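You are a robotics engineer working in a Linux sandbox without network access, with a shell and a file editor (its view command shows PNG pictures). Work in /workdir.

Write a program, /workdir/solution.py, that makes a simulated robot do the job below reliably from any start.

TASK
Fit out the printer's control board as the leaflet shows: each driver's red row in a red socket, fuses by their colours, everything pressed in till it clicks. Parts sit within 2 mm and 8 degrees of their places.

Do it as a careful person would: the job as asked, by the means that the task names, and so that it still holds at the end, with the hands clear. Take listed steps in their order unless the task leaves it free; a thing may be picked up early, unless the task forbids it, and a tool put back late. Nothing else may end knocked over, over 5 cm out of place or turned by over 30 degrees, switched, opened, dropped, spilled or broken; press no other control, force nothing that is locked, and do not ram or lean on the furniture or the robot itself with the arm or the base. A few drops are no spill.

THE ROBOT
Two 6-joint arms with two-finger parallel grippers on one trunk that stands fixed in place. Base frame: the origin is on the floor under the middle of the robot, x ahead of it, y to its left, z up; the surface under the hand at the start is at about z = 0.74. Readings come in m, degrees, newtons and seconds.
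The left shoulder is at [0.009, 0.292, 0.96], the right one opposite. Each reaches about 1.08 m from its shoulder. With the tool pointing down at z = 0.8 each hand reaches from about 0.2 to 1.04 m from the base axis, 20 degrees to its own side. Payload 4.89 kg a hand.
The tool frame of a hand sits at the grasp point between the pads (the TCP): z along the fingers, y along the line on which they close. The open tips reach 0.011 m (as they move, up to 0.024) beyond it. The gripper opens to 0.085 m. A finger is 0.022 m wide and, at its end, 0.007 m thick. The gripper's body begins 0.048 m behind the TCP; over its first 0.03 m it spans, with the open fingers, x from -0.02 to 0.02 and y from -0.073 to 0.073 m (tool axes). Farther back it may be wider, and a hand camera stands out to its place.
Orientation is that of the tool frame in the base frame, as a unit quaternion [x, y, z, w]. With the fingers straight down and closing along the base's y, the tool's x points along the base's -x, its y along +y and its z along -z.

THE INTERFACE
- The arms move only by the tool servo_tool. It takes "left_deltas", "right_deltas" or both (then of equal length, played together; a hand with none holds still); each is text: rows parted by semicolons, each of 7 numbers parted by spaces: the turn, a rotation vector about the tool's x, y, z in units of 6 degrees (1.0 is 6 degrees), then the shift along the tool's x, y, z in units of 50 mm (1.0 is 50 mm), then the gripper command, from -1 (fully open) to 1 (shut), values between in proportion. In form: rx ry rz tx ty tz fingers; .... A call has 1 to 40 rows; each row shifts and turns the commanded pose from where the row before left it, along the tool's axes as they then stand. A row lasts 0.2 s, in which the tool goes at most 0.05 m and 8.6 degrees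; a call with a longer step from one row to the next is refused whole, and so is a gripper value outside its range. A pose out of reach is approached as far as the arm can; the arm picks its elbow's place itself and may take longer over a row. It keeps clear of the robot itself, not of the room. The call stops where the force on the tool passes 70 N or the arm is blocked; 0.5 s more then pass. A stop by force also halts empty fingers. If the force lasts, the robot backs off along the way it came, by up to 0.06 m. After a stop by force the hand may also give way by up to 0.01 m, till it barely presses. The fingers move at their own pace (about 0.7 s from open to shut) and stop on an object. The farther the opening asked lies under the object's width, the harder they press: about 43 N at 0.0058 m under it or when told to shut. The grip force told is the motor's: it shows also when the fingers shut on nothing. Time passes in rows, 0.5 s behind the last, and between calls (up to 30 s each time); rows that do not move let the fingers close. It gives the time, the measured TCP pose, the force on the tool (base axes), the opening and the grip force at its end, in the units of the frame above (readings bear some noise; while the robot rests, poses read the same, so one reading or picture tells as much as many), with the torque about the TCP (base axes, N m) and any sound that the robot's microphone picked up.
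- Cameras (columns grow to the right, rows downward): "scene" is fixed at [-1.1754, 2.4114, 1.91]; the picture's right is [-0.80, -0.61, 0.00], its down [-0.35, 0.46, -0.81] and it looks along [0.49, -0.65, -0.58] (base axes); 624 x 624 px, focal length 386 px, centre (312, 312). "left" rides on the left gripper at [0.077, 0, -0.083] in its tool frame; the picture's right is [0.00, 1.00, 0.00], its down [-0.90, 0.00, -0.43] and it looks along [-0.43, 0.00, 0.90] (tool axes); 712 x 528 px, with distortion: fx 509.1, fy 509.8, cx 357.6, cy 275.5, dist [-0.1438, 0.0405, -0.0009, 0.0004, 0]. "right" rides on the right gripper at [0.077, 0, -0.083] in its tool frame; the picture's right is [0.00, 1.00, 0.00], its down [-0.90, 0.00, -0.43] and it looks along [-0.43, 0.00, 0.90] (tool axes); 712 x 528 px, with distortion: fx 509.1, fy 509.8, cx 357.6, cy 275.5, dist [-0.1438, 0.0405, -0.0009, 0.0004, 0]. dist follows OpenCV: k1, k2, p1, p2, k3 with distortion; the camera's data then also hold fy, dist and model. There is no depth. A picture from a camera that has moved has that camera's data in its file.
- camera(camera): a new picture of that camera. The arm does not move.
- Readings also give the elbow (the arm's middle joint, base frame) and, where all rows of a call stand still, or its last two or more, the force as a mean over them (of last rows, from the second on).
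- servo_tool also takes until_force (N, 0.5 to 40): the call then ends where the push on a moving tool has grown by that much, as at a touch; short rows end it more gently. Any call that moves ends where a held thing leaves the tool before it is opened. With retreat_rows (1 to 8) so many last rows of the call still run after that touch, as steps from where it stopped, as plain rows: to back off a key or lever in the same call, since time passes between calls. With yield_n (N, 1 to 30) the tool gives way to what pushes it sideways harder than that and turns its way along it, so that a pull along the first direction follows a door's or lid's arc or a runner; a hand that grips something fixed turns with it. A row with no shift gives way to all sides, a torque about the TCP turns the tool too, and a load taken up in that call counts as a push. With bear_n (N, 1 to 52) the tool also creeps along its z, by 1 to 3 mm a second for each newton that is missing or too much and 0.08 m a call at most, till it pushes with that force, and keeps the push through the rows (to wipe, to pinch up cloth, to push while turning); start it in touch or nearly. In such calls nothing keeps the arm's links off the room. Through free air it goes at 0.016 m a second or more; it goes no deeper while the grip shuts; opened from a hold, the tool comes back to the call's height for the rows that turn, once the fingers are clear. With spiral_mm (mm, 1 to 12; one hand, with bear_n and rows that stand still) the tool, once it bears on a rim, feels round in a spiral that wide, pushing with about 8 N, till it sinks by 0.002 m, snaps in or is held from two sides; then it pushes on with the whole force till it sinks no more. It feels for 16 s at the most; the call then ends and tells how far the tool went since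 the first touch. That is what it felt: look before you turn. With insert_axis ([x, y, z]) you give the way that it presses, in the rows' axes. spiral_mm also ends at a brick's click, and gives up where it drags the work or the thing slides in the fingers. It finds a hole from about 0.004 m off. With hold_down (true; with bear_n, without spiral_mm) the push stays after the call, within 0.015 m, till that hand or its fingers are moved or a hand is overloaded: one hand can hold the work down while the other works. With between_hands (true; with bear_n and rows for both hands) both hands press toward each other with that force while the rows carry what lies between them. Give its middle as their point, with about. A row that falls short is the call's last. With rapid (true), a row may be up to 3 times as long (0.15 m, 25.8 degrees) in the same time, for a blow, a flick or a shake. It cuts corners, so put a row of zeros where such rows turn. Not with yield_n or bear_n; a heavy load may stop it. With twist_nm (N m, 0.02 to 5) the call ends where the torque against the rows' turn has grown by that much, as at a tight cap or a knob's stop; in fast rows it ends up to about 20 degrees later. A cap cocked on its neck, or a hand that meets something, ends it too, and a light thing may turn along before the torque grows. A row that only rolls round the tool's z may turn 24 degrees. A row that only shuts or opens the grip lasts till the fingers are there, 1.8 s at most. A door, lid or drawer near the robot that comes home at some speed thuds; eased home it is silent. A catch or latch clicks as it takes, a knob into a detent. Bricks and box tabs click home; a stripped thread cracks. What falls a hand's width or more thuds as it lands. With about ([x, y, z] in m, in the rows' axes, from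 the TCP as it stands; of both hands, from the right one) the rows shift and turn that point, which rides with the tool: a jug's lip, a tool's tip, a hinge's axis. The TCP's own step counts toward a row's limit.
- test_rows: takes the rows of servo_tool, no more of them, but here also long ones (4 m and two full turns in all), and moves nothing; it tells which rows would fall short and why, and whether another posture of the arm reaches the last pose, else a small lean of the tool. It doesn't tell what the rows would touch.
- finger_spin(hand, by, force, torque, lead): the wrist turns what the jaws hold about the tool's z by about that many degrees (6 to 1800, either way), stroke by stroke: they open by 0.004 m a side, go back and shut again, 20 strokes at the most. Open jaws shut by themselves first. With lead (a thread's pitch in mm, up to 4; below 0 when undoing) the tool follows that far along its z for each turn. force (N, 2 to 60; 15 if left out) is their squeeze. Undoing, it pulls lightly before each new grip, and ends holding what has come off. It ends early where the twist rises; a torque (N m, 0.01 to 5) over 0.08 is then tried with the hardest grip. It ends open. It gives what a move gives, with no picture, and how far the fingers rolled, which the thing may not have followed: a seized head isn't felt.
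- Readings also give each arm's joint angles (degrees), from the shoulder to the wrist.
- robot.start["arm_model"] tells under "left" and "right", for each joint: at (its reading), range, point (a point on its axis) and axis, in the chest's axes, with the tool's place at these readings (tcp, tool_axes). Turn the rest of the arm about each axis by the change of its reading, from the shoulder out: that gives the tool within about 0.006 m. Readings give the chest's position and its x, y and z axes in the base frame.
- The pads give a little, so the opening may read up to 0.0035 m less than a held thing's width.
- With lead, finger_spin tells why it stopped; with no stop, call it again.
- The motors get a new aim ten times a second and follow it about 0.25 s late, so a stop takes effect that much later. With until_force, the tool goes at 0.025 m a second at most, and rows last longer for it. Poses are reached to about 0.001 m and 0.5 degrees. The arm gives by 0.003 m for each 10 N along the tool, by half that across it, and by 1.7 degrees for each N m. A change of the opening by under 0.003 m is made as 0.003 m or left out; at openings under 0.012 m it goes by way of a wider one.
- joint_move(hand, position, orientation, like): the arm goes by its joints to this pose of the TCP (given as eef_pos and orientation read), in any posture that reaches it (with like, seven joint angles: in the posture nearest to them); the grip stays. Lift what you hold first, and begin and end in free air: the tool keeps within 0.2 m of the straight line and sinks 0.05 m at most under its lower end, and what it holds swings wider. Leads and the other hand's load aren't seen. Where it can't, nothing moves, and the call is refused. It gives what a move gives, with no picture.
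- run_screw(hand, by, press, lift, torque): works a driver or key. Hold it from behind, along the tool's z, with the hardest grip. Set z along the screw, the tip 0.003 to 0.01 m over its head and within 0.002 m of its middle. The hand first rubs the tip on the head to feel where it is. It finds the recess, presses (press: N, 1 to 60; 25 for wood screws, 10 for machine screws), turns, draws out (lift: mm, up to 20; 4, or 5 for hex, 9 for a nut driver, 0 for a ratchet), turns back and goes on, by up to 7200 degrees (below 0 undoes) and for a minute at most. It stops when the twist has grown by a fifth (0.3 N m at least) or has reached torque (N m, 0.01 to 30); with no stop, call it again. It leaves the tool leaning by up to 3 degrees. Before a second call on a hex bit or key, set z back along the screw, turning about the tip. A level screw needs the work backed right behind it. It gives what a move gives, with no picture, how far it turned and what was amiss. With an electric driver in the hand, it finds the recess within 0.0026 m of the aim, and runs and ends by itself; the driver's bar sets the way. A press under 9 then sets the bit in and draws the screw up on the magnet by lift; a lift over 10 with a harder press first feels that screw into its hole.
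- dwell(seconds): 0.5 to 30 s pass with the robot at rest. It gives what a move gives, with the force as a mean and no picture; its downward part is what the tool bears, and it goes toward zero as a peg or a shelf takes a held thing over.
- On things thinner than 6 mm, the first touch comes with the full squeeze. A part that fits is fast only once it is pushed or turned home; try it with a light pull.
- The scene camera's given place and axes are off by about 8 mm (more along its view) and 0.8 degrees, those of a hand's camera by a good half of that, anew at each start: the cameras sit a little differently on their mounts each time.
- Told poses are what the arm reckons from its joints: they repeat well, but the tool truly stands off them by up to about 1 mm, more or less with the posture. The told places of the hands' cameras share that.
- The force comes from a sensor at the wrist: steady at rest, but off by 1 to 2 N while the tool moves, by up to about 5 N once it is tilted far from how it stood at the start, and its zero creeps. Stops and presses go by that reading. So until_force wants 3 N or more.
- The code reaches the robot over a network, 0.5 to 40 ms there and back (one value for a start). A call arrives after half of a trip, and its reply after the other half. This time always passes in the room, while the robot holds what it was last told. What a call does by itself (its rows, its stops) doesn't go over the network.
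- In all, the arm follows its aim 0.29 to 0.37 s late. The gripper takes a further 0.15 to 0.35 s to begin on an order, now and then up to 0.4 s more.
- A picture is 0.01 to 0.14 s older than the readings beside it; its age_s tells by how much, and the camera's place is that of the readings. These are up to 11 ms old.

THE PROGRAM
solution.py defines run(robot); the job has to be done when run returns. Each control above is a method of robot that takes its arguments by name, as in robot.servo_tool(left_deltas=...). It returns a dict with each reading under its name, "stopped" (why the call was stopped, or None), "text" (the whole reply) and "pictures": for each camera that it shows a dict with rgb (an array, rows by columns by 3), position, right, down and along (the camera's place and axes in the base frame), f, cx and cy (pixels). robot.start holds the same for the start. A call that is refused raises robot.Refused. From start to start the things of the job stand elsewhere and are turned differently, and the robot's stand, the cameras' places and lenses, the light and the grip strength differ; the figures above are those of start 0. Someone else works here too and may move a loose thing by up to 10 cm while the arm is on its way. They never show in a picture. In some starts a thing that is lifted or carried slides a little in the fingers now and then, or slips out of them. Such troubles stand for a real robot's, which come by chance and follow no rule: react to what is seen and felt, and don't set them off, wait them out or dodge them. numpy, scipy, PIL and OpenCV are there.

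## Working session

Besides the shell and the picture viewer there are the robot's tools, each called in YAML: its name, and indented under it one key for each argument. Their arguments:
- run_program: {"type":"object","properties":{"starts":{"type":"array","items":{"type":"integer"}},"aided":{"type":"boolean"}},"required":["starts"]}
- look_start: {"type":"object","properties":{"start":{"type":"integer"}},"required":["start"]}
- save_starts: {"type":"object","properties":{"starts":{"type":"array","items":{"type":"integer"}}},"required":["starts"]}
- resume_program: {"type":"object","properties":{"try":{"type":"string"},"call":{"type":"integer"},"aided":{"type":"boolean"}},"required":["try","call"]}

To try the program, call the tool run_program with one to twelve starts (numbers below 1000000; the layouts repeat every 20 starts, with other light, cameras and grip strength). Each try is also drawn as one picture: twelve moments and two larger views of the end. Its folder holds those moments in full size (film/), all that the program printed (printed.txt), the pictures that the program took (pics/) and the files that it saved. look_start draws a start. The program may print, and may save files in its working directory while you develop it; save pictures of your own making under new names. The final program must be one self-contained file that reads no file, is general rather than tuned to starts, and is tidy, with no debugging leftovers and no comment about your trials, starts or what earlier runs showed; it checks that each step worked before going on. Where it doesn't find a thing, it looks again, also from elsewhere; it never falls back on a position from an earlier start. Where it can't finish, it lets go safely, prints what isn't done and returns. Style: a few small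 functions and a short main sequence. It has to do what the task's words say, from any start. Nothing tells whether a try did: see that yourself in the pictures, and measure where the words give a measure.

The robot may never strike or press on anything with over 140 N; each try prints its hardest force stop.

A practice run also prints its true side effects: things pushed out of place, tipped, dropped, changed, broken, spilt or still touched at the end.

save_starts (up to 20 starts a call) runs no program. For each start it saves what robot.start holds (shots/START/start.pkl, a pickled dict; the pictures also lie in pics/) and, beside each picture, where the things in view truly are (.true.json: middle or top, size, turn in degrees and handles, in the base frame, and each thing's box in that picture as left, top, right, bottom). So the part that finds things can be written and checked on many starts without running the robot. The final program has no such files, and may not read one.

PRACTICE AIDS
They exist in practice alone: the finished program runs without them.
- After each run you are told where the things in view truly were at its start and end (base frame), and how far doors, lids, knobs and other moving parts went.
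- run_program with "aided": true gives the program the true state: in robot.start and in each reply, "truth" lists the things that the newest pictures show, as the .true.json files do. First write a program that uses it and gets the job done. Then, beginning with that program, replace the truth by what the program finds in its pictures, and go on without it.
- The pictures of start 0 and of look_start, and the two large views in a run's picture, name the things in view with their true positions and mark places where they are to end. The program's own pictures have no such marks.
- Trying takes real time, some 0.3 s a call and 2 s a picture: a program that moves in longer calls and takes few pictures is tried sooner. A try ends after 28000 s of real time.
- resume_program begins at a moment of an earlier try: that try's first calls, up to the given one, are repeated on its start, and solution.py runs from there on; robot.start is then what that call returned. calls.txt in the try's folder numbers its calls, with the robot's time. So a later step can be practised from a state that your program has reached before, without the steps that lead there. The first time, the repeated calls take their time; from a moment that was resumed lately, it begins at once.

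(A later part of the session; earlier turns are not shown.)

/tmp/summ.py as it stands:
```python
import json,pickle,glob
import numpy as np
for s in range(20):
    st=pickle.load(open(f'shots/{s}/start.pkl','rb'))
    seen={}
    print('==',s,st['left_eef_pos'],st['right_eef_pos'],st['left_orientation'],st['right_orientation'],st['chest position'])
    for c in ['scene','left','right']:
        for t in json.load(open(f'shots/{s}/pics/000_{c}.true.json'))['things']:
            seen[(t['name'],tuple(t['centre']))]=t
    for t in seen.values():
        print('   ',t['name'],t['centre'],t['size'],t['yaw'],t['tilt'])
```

```bash
cd /workdir; sed -i "s/t\['name'\],t\['centre'\],t\['size'\],t\['yaw'\],t\['tilt'\]/t['name'],t['centre'],t.get('yaw'),t.get('tilt'), '' if 'size' in t else t/" /tmp/summ.py; python3 - <<'E'
import json,pickle
for s in range(20):
    st=pickle.load(open(f'shots/{s}/start.pkl','rb'))
    seen={}
    for c in ['scene','left','right']:
        for t in json.load(open(f'shots/{s}/pics/000_{c}.true.json'))['things']:
            seen[(t['name'],tuple(t.get('centre',t.get('top',[0,0,0]))))]=t
    print('==',s,st['left_eef_pos'],st['right_eef_pos'])
    print('  ','; '.join(f"{n.replace('stepper ','').replace('terminal ','')} {p[0]:.2f},{p[1]:.2f},{p[2]:.3f} {t.get('yaw'):.0f}/{t.get('tilt')}" if 'size' in t else str(t) for (n,p),t in seen.items()))
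E
```

```text
== 0 [0.555, 0.0762, 1.0462] [0.642, -0.4499, 1.008]
   control unit 0.88,-0.18,0.786 -94/0; driver 0.71,-0.04,0.747 156/102; driver 0.71,0.04,0.747 89/102; driver 0.78,-0.04,0.747 -31/102; driver 0.93,0.03,0.747 -46/102; driver 0.75,0.01,0.747 -98/102; red fuse 0.94,-0.34,0.742 -55/88; blue fuse 0.70,-0.39,0.742 91/88; yellow fuse 0.88,-0.45,0.742 -150/88; relay 0.76,-0.45,0.748 125/90; plug 0.70,-0.26,0.746 123/90; plug 0.64,-0.38,0.746 -7/90; fan mount 0.68,-0.16,0.747 35/0; fuse rack 0.80,-0.32,0.745 -90/0; red tape gun 0.82,0.21,0.769 10/0
== 1 [0.5537, 0.0868, 1.0945] [0.5611, -0.3986, 1.106]
   control unit 0.90,-0.17,0.786 96/0; driver 0.91,-0.02,0.747 87/102; driver 0.72,0.06,0.751 81/0; driver 0.85,0.00,0.751 -93/0; driver 0.95,0.03,0.747 141/102; driver 0.97,-0.04,0.747 -21/102; red fuse 0.93,-0.40,0.742 27/88; blue fuse 0.71,-0.17,0.742 -59/88; yellow fuse 0.82,-0.42,0.742 -128/88; relay 0.69,-0.33,0.748 160/90; plug 0.72,-0.24,0.746 -165/90; plug 0.76,-0.37,0.746 158/90; fan mount 0.77,-0.12,0.747 -86/0
== 2 [0.4744, -0.0082, 1.1039] [0.5238, -0.5155, 1.0408]
   control unit 0.83,-0.26,0.786 -90/0; driver 0.73,-0.24,0.747 122/102; driver 0.67,-0.10,0.747 142/102; driver 0.74,-0.17,0.747 76/102; driver 0.71,-0.02,0.751 -27/0; driver 0.92,-0.12,0.747 -161/102; red fuse 0.84,-0.53,0.742 -109/88; blue fuse 0.69,-0.37,0.742 -70/88; yellow fuse 0.76,-0.49,0.742 128/88; relay 0.93,-0.22,0.748 20/90; plug 0.94,-0.36,0.746 -29/90; plug 0.78,-0.61,0.746 -130/90; fan mount 0.67,-0.24,0.747 -83/0; fuse rack 0.80,-0.42,0.745 -90/0
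== 3 [0.5518, 0.0974, 1.0029] [0.6006, -0.5123, 1.0525]
   control unit 0.84,-0.16,0.786 -81/0; driver 0.74,0.00,0.747 63/102; driver 0.66,0.01,0.747 -158/102; driver 0.93,0.01,0.747 93/102; driver 0.73,0.05,0.747 -67/102; driver 0.79,-0.00,0.751 83/0; red fuse 0.90,-0.34,0.742 77/88; blue fuse 0.72,-0.38,0.742 -133/88; yellow fuse 0.89,-0.43,0.742 131/88; relay 0.69,-0.47,0.748 -178/90; plug 0.77,-0.49,0.746 -164/90; fan mount 0.66,-0.13,0.747 -101/0; red tape gun 0.82,0.21,0.769 10/0; fuse rack 0.80,-0.32,0.745 -90/0; {'name': 'shipping carton right bottom flap', 'centre': [0.7, 0.415, 0.744], 'handles': [[0.67, 0.439, 0.744]], 'moves': 'turns', 'axis': [0.0, 1.0, -0.03], 'pivot': [0.738, 0.415, 0.744], 'now': -0.0, 'shut_open': [90.0, 0.0]}
== 4 [0.5809, 0.1256, 1.0628] [0.5744, -0.421, 1.0463]
   control unit 0.84,-0.19,0.786 -105/0; driver 0.74,0.02,0.747 -107/102; driver 0.65,-0.03,0.747 -82/102; driver 0.91,-0.04,0.751 -83/0; driver 0.86,0.02,0.747 109/102; driver 0.77,-0.03,0.747 148/102; red fuse 0.84,-0.34,0.745 96/88; blue fuse 0.73,-0.32,0.744 121/79; yellow fuse 0.75,-0.44,0.742 -40/88; relay 0.79,-0.50,0.748 140/90; plug 0.92,-0.34,0.746 -109/90; plug 0.93,-0.41,0.746 -155/90; fan mount 0.69,-0.19,0.747 100/0; fuse rack 0.76,-0.35,0.745 -84/0; red tape gun 0.82,0.16,0.769 10/0; {'name': 'shipping carton right bottom flap', 'centre': [0.7, 0.365, 0.744], 'handles': [[0.67, 0.389, 0.744]], 'moves': 'turns', 'axis': [0.0, 1.0, -0.03], 'pivot': [0.738, 0.365, 0.744], 'now': -0.0, 'shut_open': [90.0, 0.0]}
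== 5 [0.5211, 0.5381, 1.0748] [0.5592, 0.0425, 1.0761]
   control unit 0.68,0.52,0.786 96/0; driver 0.56,0.43,0.747 -113/102; driver 0.42,0.49,0.747 52/102; driver 0.52,0.60,0.747 34/102; driver 0.46,0.64,0.747 -99/102; driver 0.60,0.67,0.747 88/102; red fuse 0.86,0.46,0.742 -43/88; blue fuse 0.74,0.36,0.745 -131/88; yellow fuse 0.84,0.34,0.742 -135/88; plug 0.63,0.36,0.746 172/90; plug 0.82,0.28,0.746 -116/90; fan mount 0.53,0.36,0.747 145/0; red tape gun 0.39,0.76,0.769 55/0; control board leaflet 0.78,0.79,0.873 -45/0; fuse rack 0.76,0.38,0.745 -45/0
== 6 [0.5436, 0.1357, 1.0813] [0.5402, -0.4683, 1.0604]
   control unit 0.83,-0.16,0.786 -90/0; driver 0.65,-0.14,0.747 -143/102; driver 0.81,0.03,0.747 -84/102; driver 0.93,-0.04,0.747 88/102; driver 0.71,-0.01,0.747 135/102; driver 0.88,0.03,0.747 -85/102; red fuse 0.87,-0.29,0.744 133/77; blue fuse 0.79,-0.41,0.742 -33/88; yellow fuse 0.78,-0.33,0.745 46/88; relay 0.95,-0.36,0.748 -31/90; plug 0.64,-0.29,0.746 -64/90; plug 0.65,-0.21,0.746 86/90; fan mount 0.72,-0.17,0.747 91/0; fuse rack 0.80,-0.32,0.745 -90/0; red tape gun 0.82,0.21,0.769 10/0
== 7 [0.5519, 0.096, 1.0771] [0.5138, -0.341, 1.0949]
   control unit 0.85,-0.17,0.786 76/0; driver 0.70,-0.01,0.747 -124/102; driver 0.74,0.01,0.747 94/102; driver 0.79,-0.02,0.747 -120/102; driver 0.83,0.06,0.747 -73/102; driver 0.95,0.00,0.747 138/102; red fuse 0.85,-0.40,0.742 -14/88; blue fuse 0.69,-0.34,0.742 97/88; yellow fuse 0.80,-0.41,0.742 9/88; relay 0.91,-0.39,0.748 47/90; plug 0.94,-0.34,0.746 3/90; plug 0.72,-0.43,0.746 70/90; fan mount 0.67,-0.17,0.747 -99/0; red tape gun 0.82,0.21,0.769 10/0
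== 8 [0.639, 0.0906, 1.0156] [0.54, -0.407, 1.0724]
   control unit 0.85,-0.16,0.786 -90/0; driver 0.78,0.02,0.747 -5/102; driver 0.84,0.02,0.747 -177/102; driver 0.74,-0.03,0.747 167/102; driver 0.90,0.01,0.747 137/102; driver 0.96,-0.00,0.747 -74/102; red fuse 0.81,-0.39,0.742 -19/88; blue fuse 0.64,-0.25,0.742 -97/88; yellow fuse 0.90,-0.34,0.745 -80/101; relay 0.64,-0.35,0.748 -130/90; plug 0.83,-0.47,0.746 -50/90; plug 0.72,-0.44,0.746 -68/90; fan mount 0.68,-0.07,0.747 89/0; red tape gun 0.82,0.21,0.769 10/0; {'name': 'shipping carton right bottom flap', 'centre': [0.7, 0.415, 0.744], 'handles': [[0.67, 0.439, 0.744]], 'moves': 'turns', 'axis': [0.0, 1.0, -0.03], 'pivot': [0.738, 0.415, 0.744], 'now': -0.0, 'shut_open': [90.0, 0.0]}; {'name': 'shipping carton back bottom flap', 'centre': [0.696, 0.445, 0.751], 'handles': [[0.666, 0.411, 0.751]], 'moves': 'turns', 'axis': [0.0, -1.0, 0.0], 'pivot': [0.734, 0.445, 0.751], 'now': 0.0, 'shut_open': [90.0, 0.0]}
== 9 [0.5511, 0.1005, 1.069] [0.5721, -0.392, 1.0455]
   control unit 0.87,-0.14,0.786 88/0; driver 0.73,-0.17,0.747 -68/102; driver 0.84,0.01,0.747 37/102; driver 0.67,-0.10,0.747 -25/102; driver 0.95,0.07,0.747 162/102; driver 0.90,0.03,0.747 10/102; red fuse 0.74,-0.23,0.742 137/88; blue fuse 0.74,-0.44,0.742 142/88; yellow fuse 0.79,-0.30,0.745 157/88; relay 0.92,-0.30,0.748 -78/90; plug 0.79,-0.48,0.746 -101/90; plug 0.89,-0.41,0.746 -75/90; fan mount 0.67,-0.30,0.747 -93/0; fuse rack 0.80,-0.32,0.745 -90/0; red tape gun 0.82,0.21,0.769 10/0
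== 10 [0.5517, 0.097, 1.1028] [0.5498, -0.3666, 1.0172]
   control unit 0.83,-0.24,0.786 7/0; driver 0.90,-0.04,0.747 56/102; driver 0.80,0.01,0.747 -89/102; driver 0.75,-0.06,0.747 31/102; driver 0.89,-0.00,0.747 87/102; driver 0.82,-0.03,0.747 31/102; red fuse 0.94,-0.37,0.742 154/88; blue fuse 0.68,-0.45,0.742 127/88; yellow fuse 0.93,-0.44,0.742 -94/88; relay 0.69,-0.30,0.748 123/90; plug 0.64,-0.29,0.746 -178/90; plug 0.64,-0.24,0.746 68/90; fan mount 0.67,-0.05,0.747 -76/0; fuse rack 0.80,-0.37,0.745 -90/0; red tape gun 0.82,0.16,0.769 10/0
== 11 [0.5597, 0.0341, 1.0771] [0.5248, -0.5427, 1.0582]
   control unit 0.84,-0.18,0.786 -94/0; driver 0.71,-0.05,0.747 56/102; driver 0.77,0.02,0.747 -88/102; driver 0.66,-0.10,0.747 -170/102; driver 0.88,0.04,0.747 -80/102; driver 0.87,-0.02,0.747 105/102; red fuse 0.88,-0.40,0.742 121/88; blue fuse 0.70,-0.18,0.742 -101/88; yellow fuse 0.88,-0.34,0.743 83/72; plug 0.73,-0.46,0.746 -76/90; plug 0.68,-0.22,0.746 131/90; fan mount 0.91,-0.48,0.747 -18/0; red tape gun 0.82,0.16,0.769 10/0
== 12 [0.5592, 0.04, 1.0485] [0.6113, -0.4932, 1.0496]
   control unit 0.87,-0.18,0.786 175/0; driver 0.67,0.02,0.747 38/102; driver 0.71,-0.06,0.747 -107/102; driver 0.76,-0.03,0.747 -119/102; driver 0.97,0.05,0.747 86/102; driver 0.80,0.06,0.747 50/102; red fuse 0.94,-0.29,0.742 12/88; blue fuse 0.74,-0.41,0.742 76/88; yellow fuse 0.81,-0.38,0.742 -87/88; relay 0.70,-0.47,0.748 -87/90; plug 0.73,-0.38,0.746 84/90; plug 0.80,-0.44,0.746 127/90; fan mount 0.68,-0.19,0.747 120/0; fuse rack 0.80,-0.32,0.745 -90/0; red tape gun 0.82,0.21,0.769 10/0
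== 13 [0.5949, 0.0535, 1.051] [0.5138, -0.4894, 1.1047]
   control unit 0.84,-0.19,0.786 -96/0; driver 0.72,-0.16,0.747 117/102; driver 0.77,0.03,0.747 -45/102; driver 0.84,-0.01,0.747 75/102; driver 0.98,-0.06,0.747 73/102; driver 0.92,-0.06,0.747 23/102; red fuse 0.86,-0.39,0.742 57/88; blue fuse 0.69,-0.22,0.742 7/88; yellow fuse 0.78,-0.37,0.745 -135/88; relay 0.68,-0.50,0.748 -93/90; plug 0.94,-0.34,0.746 49/90; fan mount 0.66,-0.09,0.747 -85/0; red tape gun 0.82,0.16,0.769 10/0; fuse rack 0.74,-0.36,0.745 -87/0; {'name': 'shipping carton right bottom flap', 'centre': [0.7, 0.365, 0.744], 'handles': [[0.67, 0.389, 0.744]], 'moves': 'turns', 'axis': [0.0, 1.0, -0.03], 'pivot': [0.738, 0.365, 0.744], 'now': -0.0, 'shut_open': [90.0, 0.0]}
== 14 [0.4533, 0.583, 1.0561] [0.5605, 0.0099, 1.0495]
   control unit 0.72,0.56,0.786 -42/0; driver 0.54,0.59,0.747 27/102; driver 0.49,0.56,0.747 -114/102; driver 0.52,0.64,0.751 -71/0; driver 0.60,0.71,0.747 -23/102; driver 0.73,0.68,0.747 49/102; red fuse 0.86,0.41,0.742 80/88; yellow fuse 0.75,0.31,0.742 123/88; relay 0.54,0.40,0.748 158/90; plug 0.91,0.35,0.746 -129/90; plug 0.93,0.31,0.746 1/90; fan mount 0.64,0.45,0.747 -62/0; red tape gun 0.43,0.80,0.769 55/0
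== 15 [0.6467, 0.0052, 1.0015] [0.466, -0.4538, 1.0433]
   control unit 0.83,-0.24,0.786 -111/0; driver 0.64,-0.17,0.747 -45/102; driver 0.72,-0.05,0.747 -138/102; driver 0.69,-0.13,0.747 -45/102; driver 0.81,-0.10,0.747 -116/102; driver 0.96,-0.06,0.747 164/102; red fuse 0.90,-0.45,0.742 83/88; blue fuse 0.80,-0.40,0.745 23/88; yellow fuse 0.77,-0.47,0.742 -113/88; relay 0.64,-0.49,0.748 151/90; plug 0.97,-0.25,0.746 -121/90; plug 0.95,-0.38,0.746 138/90; fan mount 0.70,-0.30,0.747 -93/0; red tape gun 0.82,0.11,0.769 10/0; {'name': 'shipping carton right bottom flap', 'centre': [0.7, 0.315, 0.744], 'handles': [[0.67, 0.339, 0.744]], 'moves': 'turns', 'axis': [0.0, 1.0, -0.03], 'pivot': [0.738, 0.315, 0.744], 'now': -0.0, 'shut_open': [90.0, 0.0]}; {'name': 'shipping carton right wall', 'centre': [0.782, 0.315, 0.744], 'moves': 'turns', 'axis': [-1.0, 0.0, 0.0], 'pivot': [0.782, 0.39, 0.743], 'now': 2.0, 'shut_open': [90.0, 0.0]}
== 16 [0.5609, -0.0094, 1.0446] [0.4645, -0.4084, 1.0477]
   control unit 0.83,-0.26,0.786 -167/0; driver 0.69,-0.10,0.747 -36/102; driver 0.82,-0.05,0.747 62/102; driver 0.85,-0.10,0.747 9/102; driver 0.76,-0.02,0.747 -49/102; driver 0.91,-0.15,0.747 28/102; red fuse 0.98,-0.52,0.742 -29/88; blue fuse 0.77,-0.36,0.742 60/88; yellow fuse 0.81,-0.49,0.742 53/88; relay 0.93,-0.41,0.748 170/90; plug 0.65,-0.48,0.746 -68/90; plug 0.86,-0.50,0.746 -122/90; fan mount 0.65,-0.26,0.747 110/0; red tape gun 0.82,0.11,0.769 10/0
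== 17 [0.5537, 0.086, 1.0353] [0.5099, -0.314, 1.0634]
   control unit 0.81,-0.12,0.786 -98/0; driver 0.76,0.07,0.747 -39/102; driver 0.66,0.00,0.747 142/102; driver 0.77,0.02,0.747 -5/102; driver 0.91,0.09,0.747 79/102; driver 0.92,-0.04,0.747 45/102; red fuse 0.91,-0.26,0.742 -29/88; blue fuse 0.66,-0.32,0.742 67/88; yellow fuse 0.75,-0.37,0.742 51/88; relay 0.91,-0.18,0.748 70/90; plug 0.62,-0.14,0.746 -88/90; plug 0.97,-0.45,0.746 -2/90; fan mount 0.68,-0.15,0.747 -89/0; red tape gun 0.82,0.21,0.769 10/0; fuse rack 0.80,-0.32,0.745 -90/0
== 18 [0.5558, 0.0702, 1.0597] [0.4936, -0.503, 1.0882]
   control unit 0.79,-0.27,0.786 -85/0; driver 0.66,-0.10,0.747 131/102; driver 0.68,-0.02,0.747 -154/102; driver 0.81,-0.11,0.751 -109/0; driver 0.79,-0.03,0.747 81/102; driver 0.73,-0.11,0.747 121/102; red fuse 0.93,-0.25,0.742 117/88; blue fuse 0.77,-0.45,0.745 58/88; yellow fuse 0.86,-0.47,0.745 -106/88; relay 0.93,-0.38,0.748 -154/90; plug 0.69,-0.46,0.746 -12/90; fan mount 0.66,-0.30,0.747 -80/0; red tape gun 0.82,0.11,0.769 10/0; {'name': 'shipping carton right bottom flap', 'centre': [0.7, 0.315, 0.744], 'handles': [[0.67, 0.339, 0.744]], 'moves': 'turns', 'axis': [0.0, 1.0, -0.03], 'pivot': [0.738, 0.315, 0.744], 'now': -0.0, 'shut_open': [90.0, 0.0]}; {'name': 'shipping carton back bottom flap', 'centre': [0.696, 0.345, 0.751], 'handles': [[0.666, 0.311, 0.751]], 'moves': 'turns', 'axis': [0.0, -1.0, 0.0], 'pivot': [0.734, 0.345, 0.751], 'now': 0.0, 'shut_open': [90.0, 0.0]}
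== 19 [0.5567, 0.0621, 1.0548] [0.4979, -0.5464, 1.0867]
   control unit 0.82,-0.26,0.786 -86/0; driver 0.69,-0.13,0.747 74/102; driver 0.69,-0.04,0.747 28/102; driver 0.74,-0.12,0.747 111/102; driver 0.94,-0.09,0.747 -93/102; driver 0.78,-0.07,0.751 73/0; red fuse 0.93,-0.35,0.742 -170/88; blue fuse 0.83,-0.53,0.742 25/88; yellow fuse 0.84,-0.44,0.745 -142/88; relay 0.71,-0.53,0.748 -71/90; plug 0.87,-0.58,0.746 16/90; fan mount 0.68,-0.30,0.747 77/0; red tape gun 0.82,0.11,0.769 10/0; {'name': 'shipping carton right bottom flap', 'centre': [0.7, 0.315, 0.744], 'handles': [[0.67, 0.339, 0.744]], 'moves': 'turns', 'axis': [0.0, 1.0, -0.03], 'pivot': [0.738, 0.315, 0.744], 'now': -0.0, 'shut_open': [90.0, 0.0]}; {'name': 'shipping carton back bottom flap', 'centre': [0.696, 0.345, 0.751], 'handles': [[0.666, 0.311, 0.751]], 'moves': 'turns', 'axis': [0.0, -1.0, 0.0], 'pivot': [0.734, 0.345, 0.751], 'now': 0.0, 'shut_open': [90.0, 0.0]}
```

View /workdir/v/s0.png

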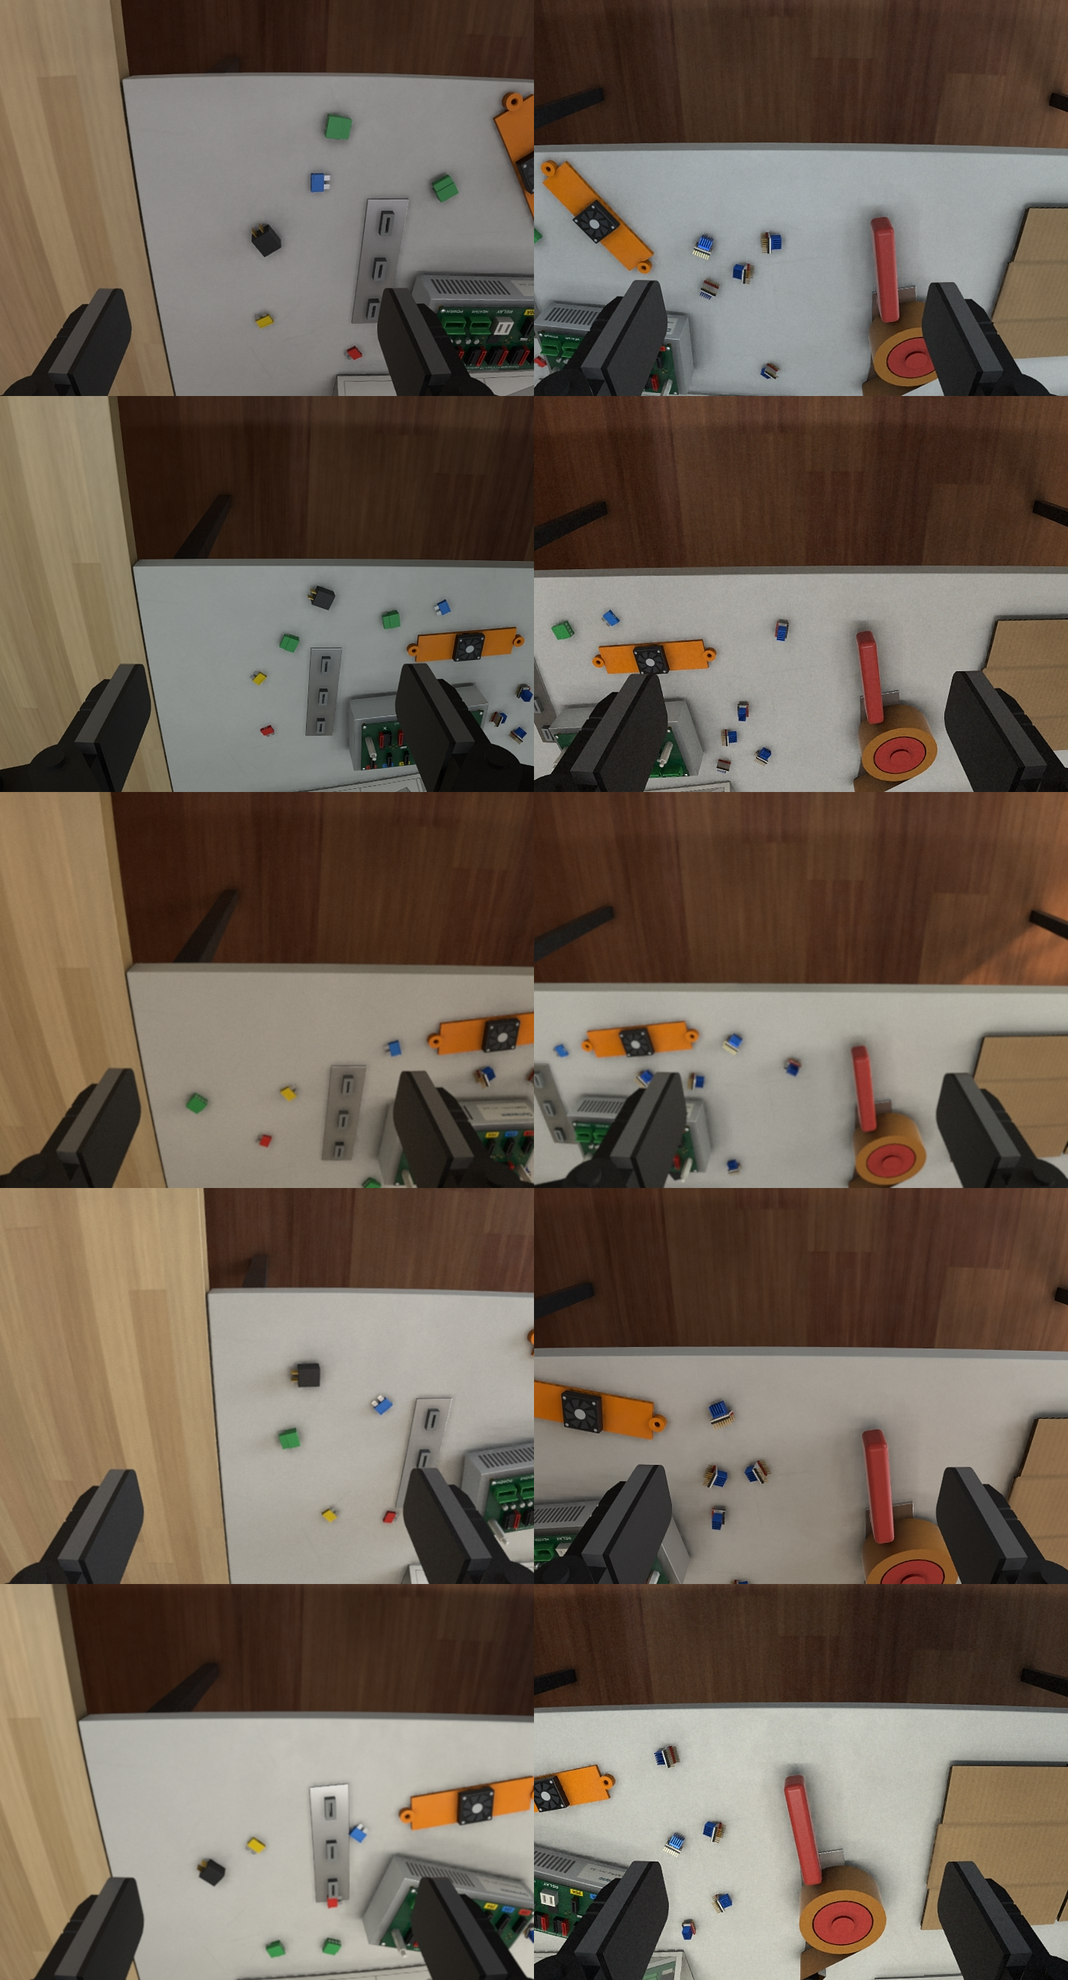

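```bash
cd /workdir; mkdir -p dev; cat > dev/base.py <<'E'
import numpy as np, cv2, pickle
from scipy.spatial.transform import Rotation as Rot
np.set_printoptions(precision=4,suppress=True,linewidth=150)
def unit(v):
    v=np.asarray(v,float); return v/np.linalg.norm(v)
def frame(z,x):
    z=unit(z); x=unit(np.asarray(x,float)-z*np.dot(x,z)); return np.c_[x,np.cross(z,x),z]
CAM_P=np.array([0.077,0,-0.083]); CAM_R=frame([-0.43,0,0.9028],[0,1,0])
class Arm:
    def __init__(s,robot,side):
        s.robot=robot;s.side=side;s.grip=-1.;s.read(robot.start);s.p=s.mp.copy();s.R=s.mR.copy()
    def read(s,r):
        s.r=r
        s.mp=np.array(r[s.side+'_eef_pos']);s.mR=Rot.from_quat(r[s.side+'_orientation']).as_matrix()
    def rows(s,p,R,grip,step=0.04,turn=7.5):
        rv=Rot.from_matrix(s.R.T@R).as_rotvec()
        n=int(max(1,np.ceil(np.linalg.norm(p-s.p)/step),np.ceil(np.degrees(np.linalg.norm(rv))/turn)))
        out=[];Rc=s.R;d=(p-s.p)/n
        for i in range(n):
            out.append([*(np.degrees(rv)/n/6),*(Rc.T@d/0.05),grip]);Rc=Rc@Rot.from_rotvec(rv/n).as_matrix()
        return out
    def send(s,rows,**kw):
        for i in range(0,len(rows),40):
            r=s.robot.servo_tool(**{s.side+'_deltas':';'.join(' '.join('%.5f'%v for v in w) for w in rows[i:i+40])},**kw)
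            s.read(r)
            if r['stopped']: break
        return r
    def go(s,p,R=None,grip=None,step=0.04,**kw):
        p=np.array(p,float);R=s.R if R is None else R
        if grip is not None:s.grip=grip
        r=s.send(s.rows(p,R,s.grip,step),**kw)
        s.p=p;s.R=R
        print(s.side,'go',p,'err',(s.mp-p)*1000,np.degrees(Rot.from_matrix(s.mR@R.T).as_rotvec()),r['stopped'],list(r['pictures']))
        s.p=s.mp.copy();s.R=s.mR.copy()
        return r
    def look(s,target,along,dist,right):
        C=frame(along,right);R=C@CAM_R.T
        return s.go(np.array(target)-C[:,2]*dist-R@CAM_P,R)
E
cat dev/base.py > solution.py; cat >> solution.py <<'E'
def run(robot):
    L=Arm(robot,'left');R=Arm(robot,'right')
    r=L.go(L.p+[0,0.15,0]); print(r['text']); print(r.keys())
    r=R.look([1.08,-0.17,0.87],[1,0,-0.5],0.35,[0,1,0]); print(r['text'])
    robot.camera(camera='right')
    r=R.look([0.875,-0.177,0.80],[0.3,0,-1],0.2,[0,1,0])
    robot.camera(camera='right')
E
```

```text
(no output)
```

run_program:
  starts: [0]
  aided: true

```text
start 0: the program ran to its end; ended at 7 s after 5 calls; force stops 0; side effects: none; picture: runs/002_start0/film.png
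truly, at the start (base frame, m): control unit middle [0.875, -0.177, 0.786], turned -94.0 degrees; stepper driver middle [0.713, -0.037, 0.747], turned 156.0 degrees; stepper driver middle [0.707, 0.043, 0.747], turned 89.0 degrees; stepper driver middle [0.778, -0.039, 0.747], turned -31.0 degrees; stepper driver middle [0.929, 0.033, 0.747], turned -46.0 degrees; stepper driver middle [0.751, 0.007, 0.747], turned -98.0 degrees; red fuse middle [0.939, -0.335, 0.742], turned -55.0 degrees; blue fuse middle [0.699, -0.391, 0.742], turned 91.0 degrees; yellow fuse middle [0.877, -0.451, 0.742], turned -150.0 degrees; relay middle [0.76, -0.448, 0.748], turned 125.0 degrees; terminal plug middle [0.704, -0.264, 0.746], turned 123.0 degrees; terminal plug middle [0.643, -0.378, 0.746], turned -7.0 degrees; fan mount middle [0.681, -0.164, 0.747], turned 35.0 degrees; fuse rack middle [0.802, -0.32, 0.745], turned -90.0 degrees; red tape gun middle [0.816, 0.209, 0.769], turned 10.0 degrees
truly, at the end (base frame, m): control unit middle [0.875, -0.177, 0.786], turned -94.0 degrees; stepper driver middle [0.713, -0.037, 0.747], turned 156.0 degrees; stepper driver middle [0.707, 0.043, 0.747], turned 89.0 degrees; stepper driver middle [0.778, -0.039, 0.747], turned -31.0 degrees; stepper driver middle [0.929, 0.033, 0.747], turned -46.0 degrees; stepper driver middle [0.751, 0.007, 0.747], turned -98.0 degrees; red fuse middle [0.939, -0.335, 0.742], turned -55.0 degrees; terminal plug middle [0.704, -0.264, 0.746], turned 123.0 degrees; fan mount middle [0.681, -0.164, 0.747], turned 35.0 degrees; control board leaflet middle [1.083, -0.146, 0.873], turned -92.0 degrees; fuse rack middle [0.802, -0.32, 0.745], turned -90.0 degrees; shipping carton right bottom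 flap middle [0.7, 0.415, 0.744], turned to -0.0 degrees (shut 90.0, open 0.0); shipping carton back bottom flap middle [0.696, 0.445, 0.751], turned to 0.0 degrees (shut 90.0, open 0.0); red tape gun middle [0.816, 0.209, 0.769], turned 10.0 degrees; shipping carton right wall middle [0.782, 0.415, 0.744], turned to 2.0 degrees (shut 90.0, open 0.0); shipping carton back wall middle [0.782, 0.445, 0.751], turned to 178.0 degrees (shut 90.0, open 0.0)
truly, parts that move: shipping carton right bottom flap turns from 90 (shut) to 0 (open) degrees: -0 at the start, -0 to -0 on the way, -0 at the end; shipping carton back bottom flap turns from 90 (shut) to 0 (open) degrees: 0 at the start, 0 to 0 on the way, 0 at the end; shipping carton right wall turns from 90 (shut) to 0 (open) degrees: 2 at the start, 2 to 2 on the way, 2 at the end; shipping carton back wall turns from 90 (shut) to 0 (open) degrees: 178 at the start, 178 to 178 on the way, 178 at the end
left go [0.555  0.2262 1.0462] err [-0.1  0.4 -0.4] [-0.3438  0.0003  0.    ] None []
time_s: 1.5
left_eef_pos: [0.5549, 0.2266, 1.0458]
left_orientation: [0.001, 1.0, -0.003, 0.0]
left_force: [0.1, -0.2, 0.1]
left_wrist_torque: [0.02, 0.03, 0.01]
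left_finger_gap: 0.0851
left_finger_force: 0.1
left_joint angles: [6.6, 4.5, 0.0, 99.6, 104.2, 89.7, 6.6]
left_elbow: [0.092, 0.409, 1.3841]
right_eef_pos: [0.6421, -0.4498, 1.008]
right_orientation: [0.001, 1.0, 0.0, 0.0]
right_force: [0.0, -0.1, -0.7]
right_wrist_torque: [0.02, -0.02, 0.0]
right_finger_gap: 0.0851
right_finger_force: 0.1
right_joint angles: [-16.2, 13.0, 0.0, 95.5, 108.5, 90.0, -16.1]
right_elbow: [0.154, -0.4399, 1.3739]
left joints allow a turn about the tool's z of: [180.0, -160.0]
chest position: [-0.0001, -0.0001, 0.9602]
chest axes: [[1.0, 0.0001, 0.0], [-0.0001, 1.0, 0.0], [0.0, 0.0, 1.0]]
dict_keys(['stopped', 'text', 'time_s', 'left_eef_pos', 'left_orientation', 'left_force', 'left_wrist_torque', 'left_finger_gap', 'left_finger_force', 'left_joint angles', 'left_elbow', 'right_eef_pos', 'right_orientation', 'right_force', 'right_wrist_torque', 'right_finger_gap', 'right_finger_force', 'right_joint angles', 'right_elbow', "left joints allow a turn about the tool's z of", 'chest position', 'chest axes', 'truth', 'pictures'])
right go [ 0.8787 -0.17    1.0085] err [-0.0167 -0.1    -0.6608] [-0.071  -0.0621 -0.1455] None []
time_s: 4.3
left_eef_pos: [0.5548, 0.2266, 1.0459]
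left_orientation: [0.0, 1.0, -0.001, 0.0]
left_force: [0.0, 0.1, 0.1]
left_wrist_torque: [-0.02, -0.01, 0.0]
left_finger_gap: 0.0851
left_finger_force: 0.1
left_joint angles: [6.7, 4.6, 0.0, 99.5, 104.1, 89.9, 6.7]
left_elbow: [0.0929, 0.409, 1.3839]
right_eef_pos: [0.8787, -0.1701, 1.0078]
right_orientation: [0.001, 0.946, -0.001, 0.326]
right_force: [0.3, -1.3, -0.6]
right_wrist_torque: [0.23, -0.07, 0.13]
right_finger_gap: 0.0851
right_finger_force: 0.1
right_joint angles: [9.7, 38.3, 0.0, 75.1, 150.9, 96.2, 7.8]
right_elbow: [0.3179, -0.3692, 1.2938]
right joints allow a turn about the tool's z of: [160.0, -180.0]
chest position: [-0.0001, -0.0001, 0.9602]
chest axes: [[1.0, 0.0001, 0.0], [-0.0001, 1.0, 0.0], [0.0, 0.0, 1.0]]
right go [ 0.881  -0.177   0.8978] err [ 0.0231 -0.5     0.0033] [0.0088 0.0635 0.1143] None []
```

```bash
cd /workdir; ls -R runs/002_start0; cat runs/002_start0/calls.txt
```

```text
runs/002_start0:
calls.txt
film
film.png
pics
printed.txt
solution.py

runs/002_start0/film:
00_0s.png
01_0s.png
02_0s.png
03_6s.png
04_6s.png
05_6s.png
06_6s.png
07_6s.png
08_6s.png
09_7s.png
10_7s.png
11_7s.png

runs/002_start0/pics:
000_left.json
000_left.png
000_right.json
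000_right.png
000_scene.json
000_scene.png
003_right.json
003_right.png
006_right.json
006_right.png
1 1.5 s servo_tool
2 4.3 s servo_tool
3 4.3 s camera
4 6.5 s servo_tool
5 6.5 s camera
```

View /workdir/runs/002_start0/film.png

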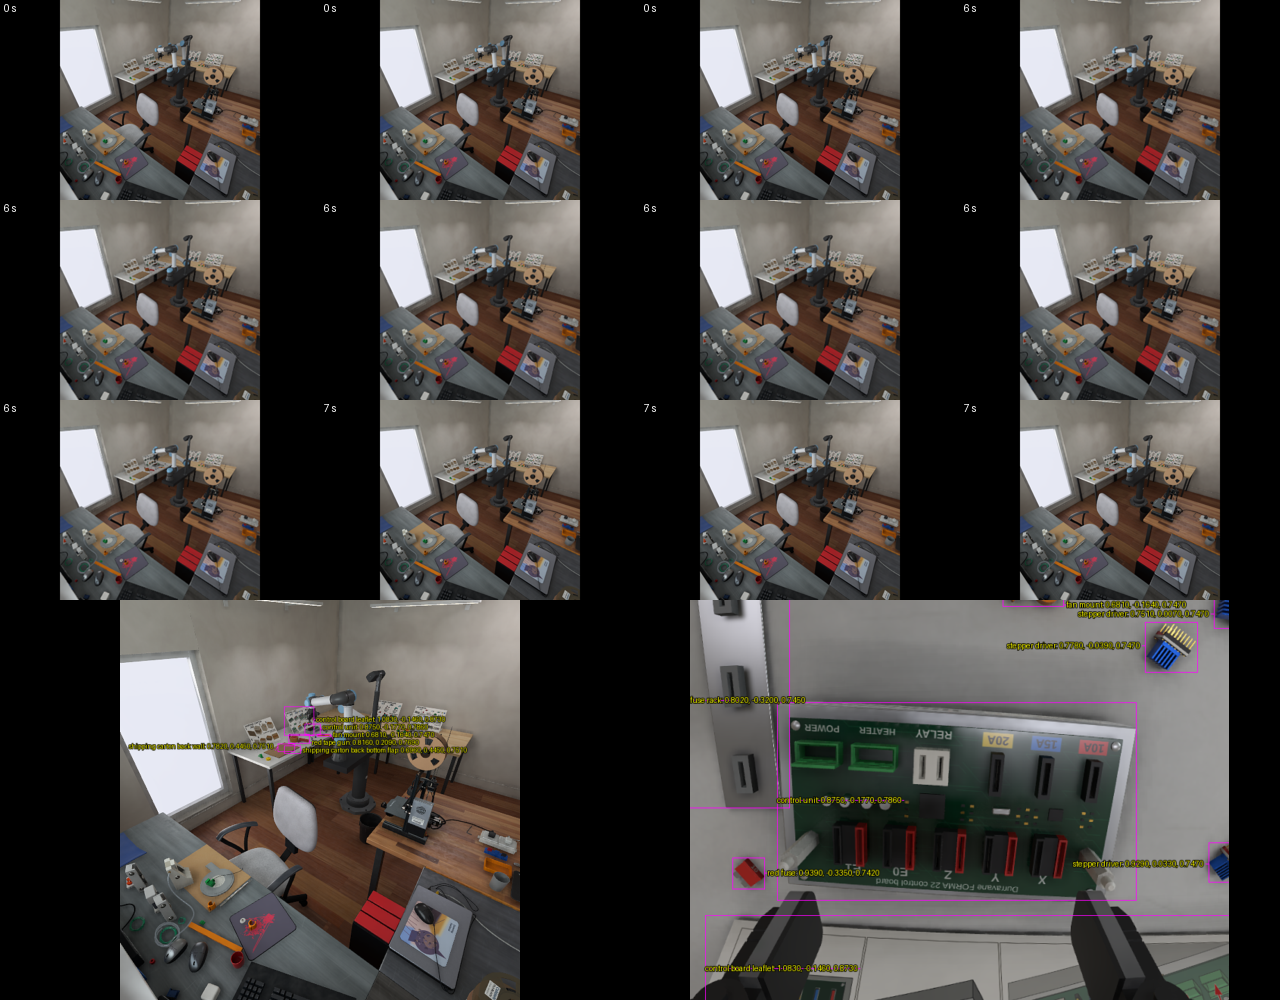

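```bash
cd /workdir; python3 -c "
from PIL import Image
for n in ['003','006']:
    Image.open(f'runs/002_start0/pics/{n}_right.png').rotate(180).resize((1424,1056),Image.LANCZOS).save(f'v/{n}.png')"
```

```text
(no output)
```

View /workdir/v/003.png

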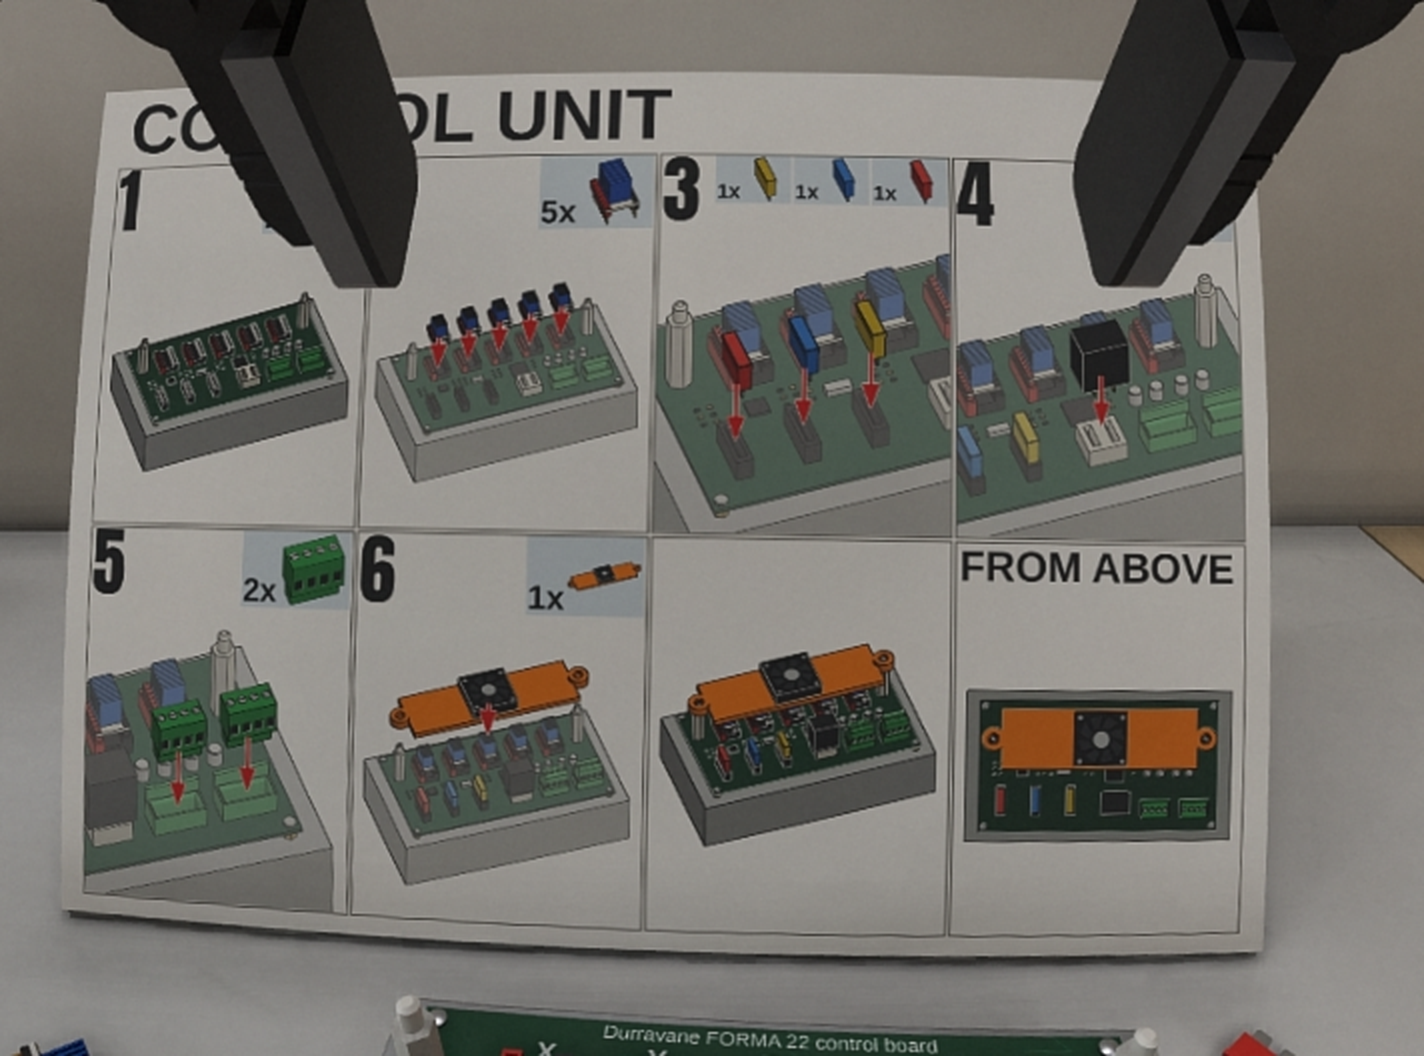

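View /workdir/v/006.png

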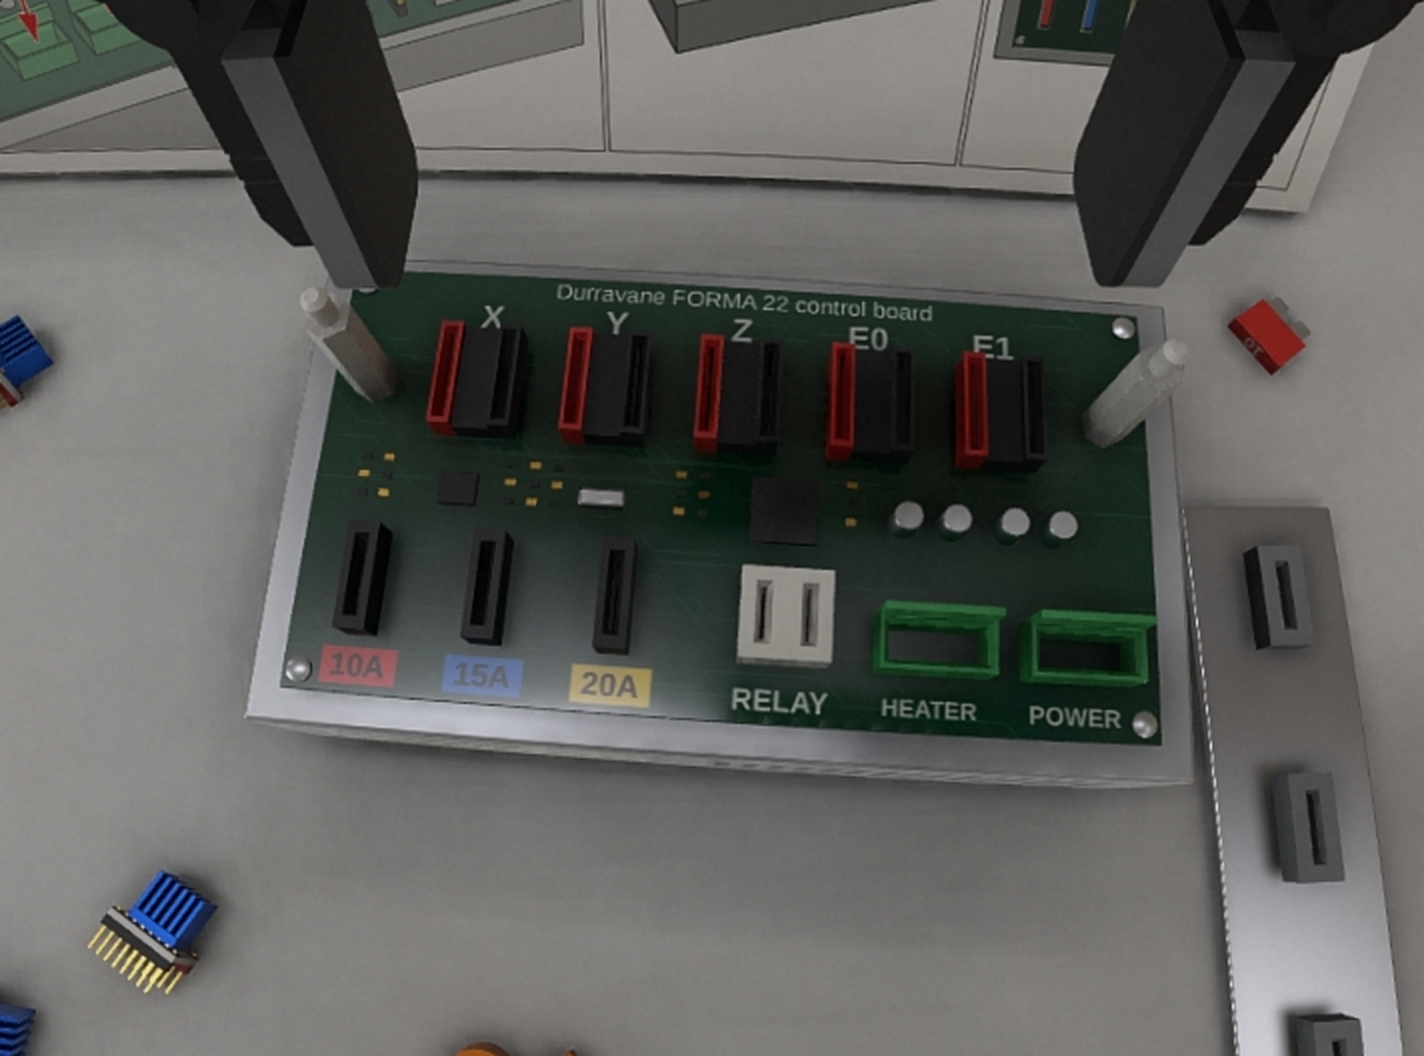

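```bash
cd /workdir; cat dev/base.py > solution.py; cat >> solution.py <<'E'
def run(robot):
    L=Arm(robot,'left');R=Arm(robot,'right')
    log=[]
    def shot(a,tag):
        r=robot.dwell(seconds=0.5)
        r=robot.camera(camera=a.side); log.append((tag,{k:v for k,v in r.items()}))
        pickle.dump(log,open('log.pkl','wb'))
    r=L.go(L.p+[0,0.25,0])
    R.look([1.08,-0.17,0.87],[1,0,-0.5],0.35,[0,1,0])
    R.look([1.05,-0.02,0.81],[1,0.1,-0.6],0.17,[0,1,0]); shot(R,'leaf5')
    R.look([1.08,-0.17,0.87],[1,0,-0.5],0.3,[0,1,0])
    R.look([1.05,-0.25,0.81],[1,0.0,-0.6],0.17,[0,1,0]); shot(R,'leafabove')
    D=frame([0,0,-1],[-1,0,0])
    R.go([0.85,-0.2,0.95],D)
    for t,p in [('d1',[0.713,-0.037,0.747]),('d2',[0.751,0.007,0.747]),('plug',[0.704,-0.264,0.746]),('plug2',[0.643,-0.378,0.746]),('blue',[0.699,-0.391,0.742]),('relay',[0.76,-0.448,0.748])]:
        for yaw in (0,120,-120):
            Q=Rot.from_euler('z',yaw,degrees=True).as_matrix()@D
            R.go([R.p[0],R.p[1],0.90])
            if yaw==-120: R.go(R.p,D)
            if yaw==0: R.go(R.p,D)
            P=np.array(p)+[0,0,0.04]-Q@[0.012,0,0]
            if t=='plug' and yaw==-120: continue
            if t=='plug' and yaw==120: continue
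            if t=='d1' and yaw==120: continue
            R.go([P[0],P[1],0.90],Q);R.go(P,Q); shot(R,f'{t}_{yaw}')
    R.go([R.p[0],R.p[1],0.95]);R.go(R.p,D)
    L.go([0.55,0.12,0.9],D)
    R.go([0.55,-0.3,1.0],D)
    R.look([0.53,0.12,0.99],[0,1,-0.2],0.33,[-1,0,0]); shot(R,'lefthand')
E
```

```text
(no output)
```

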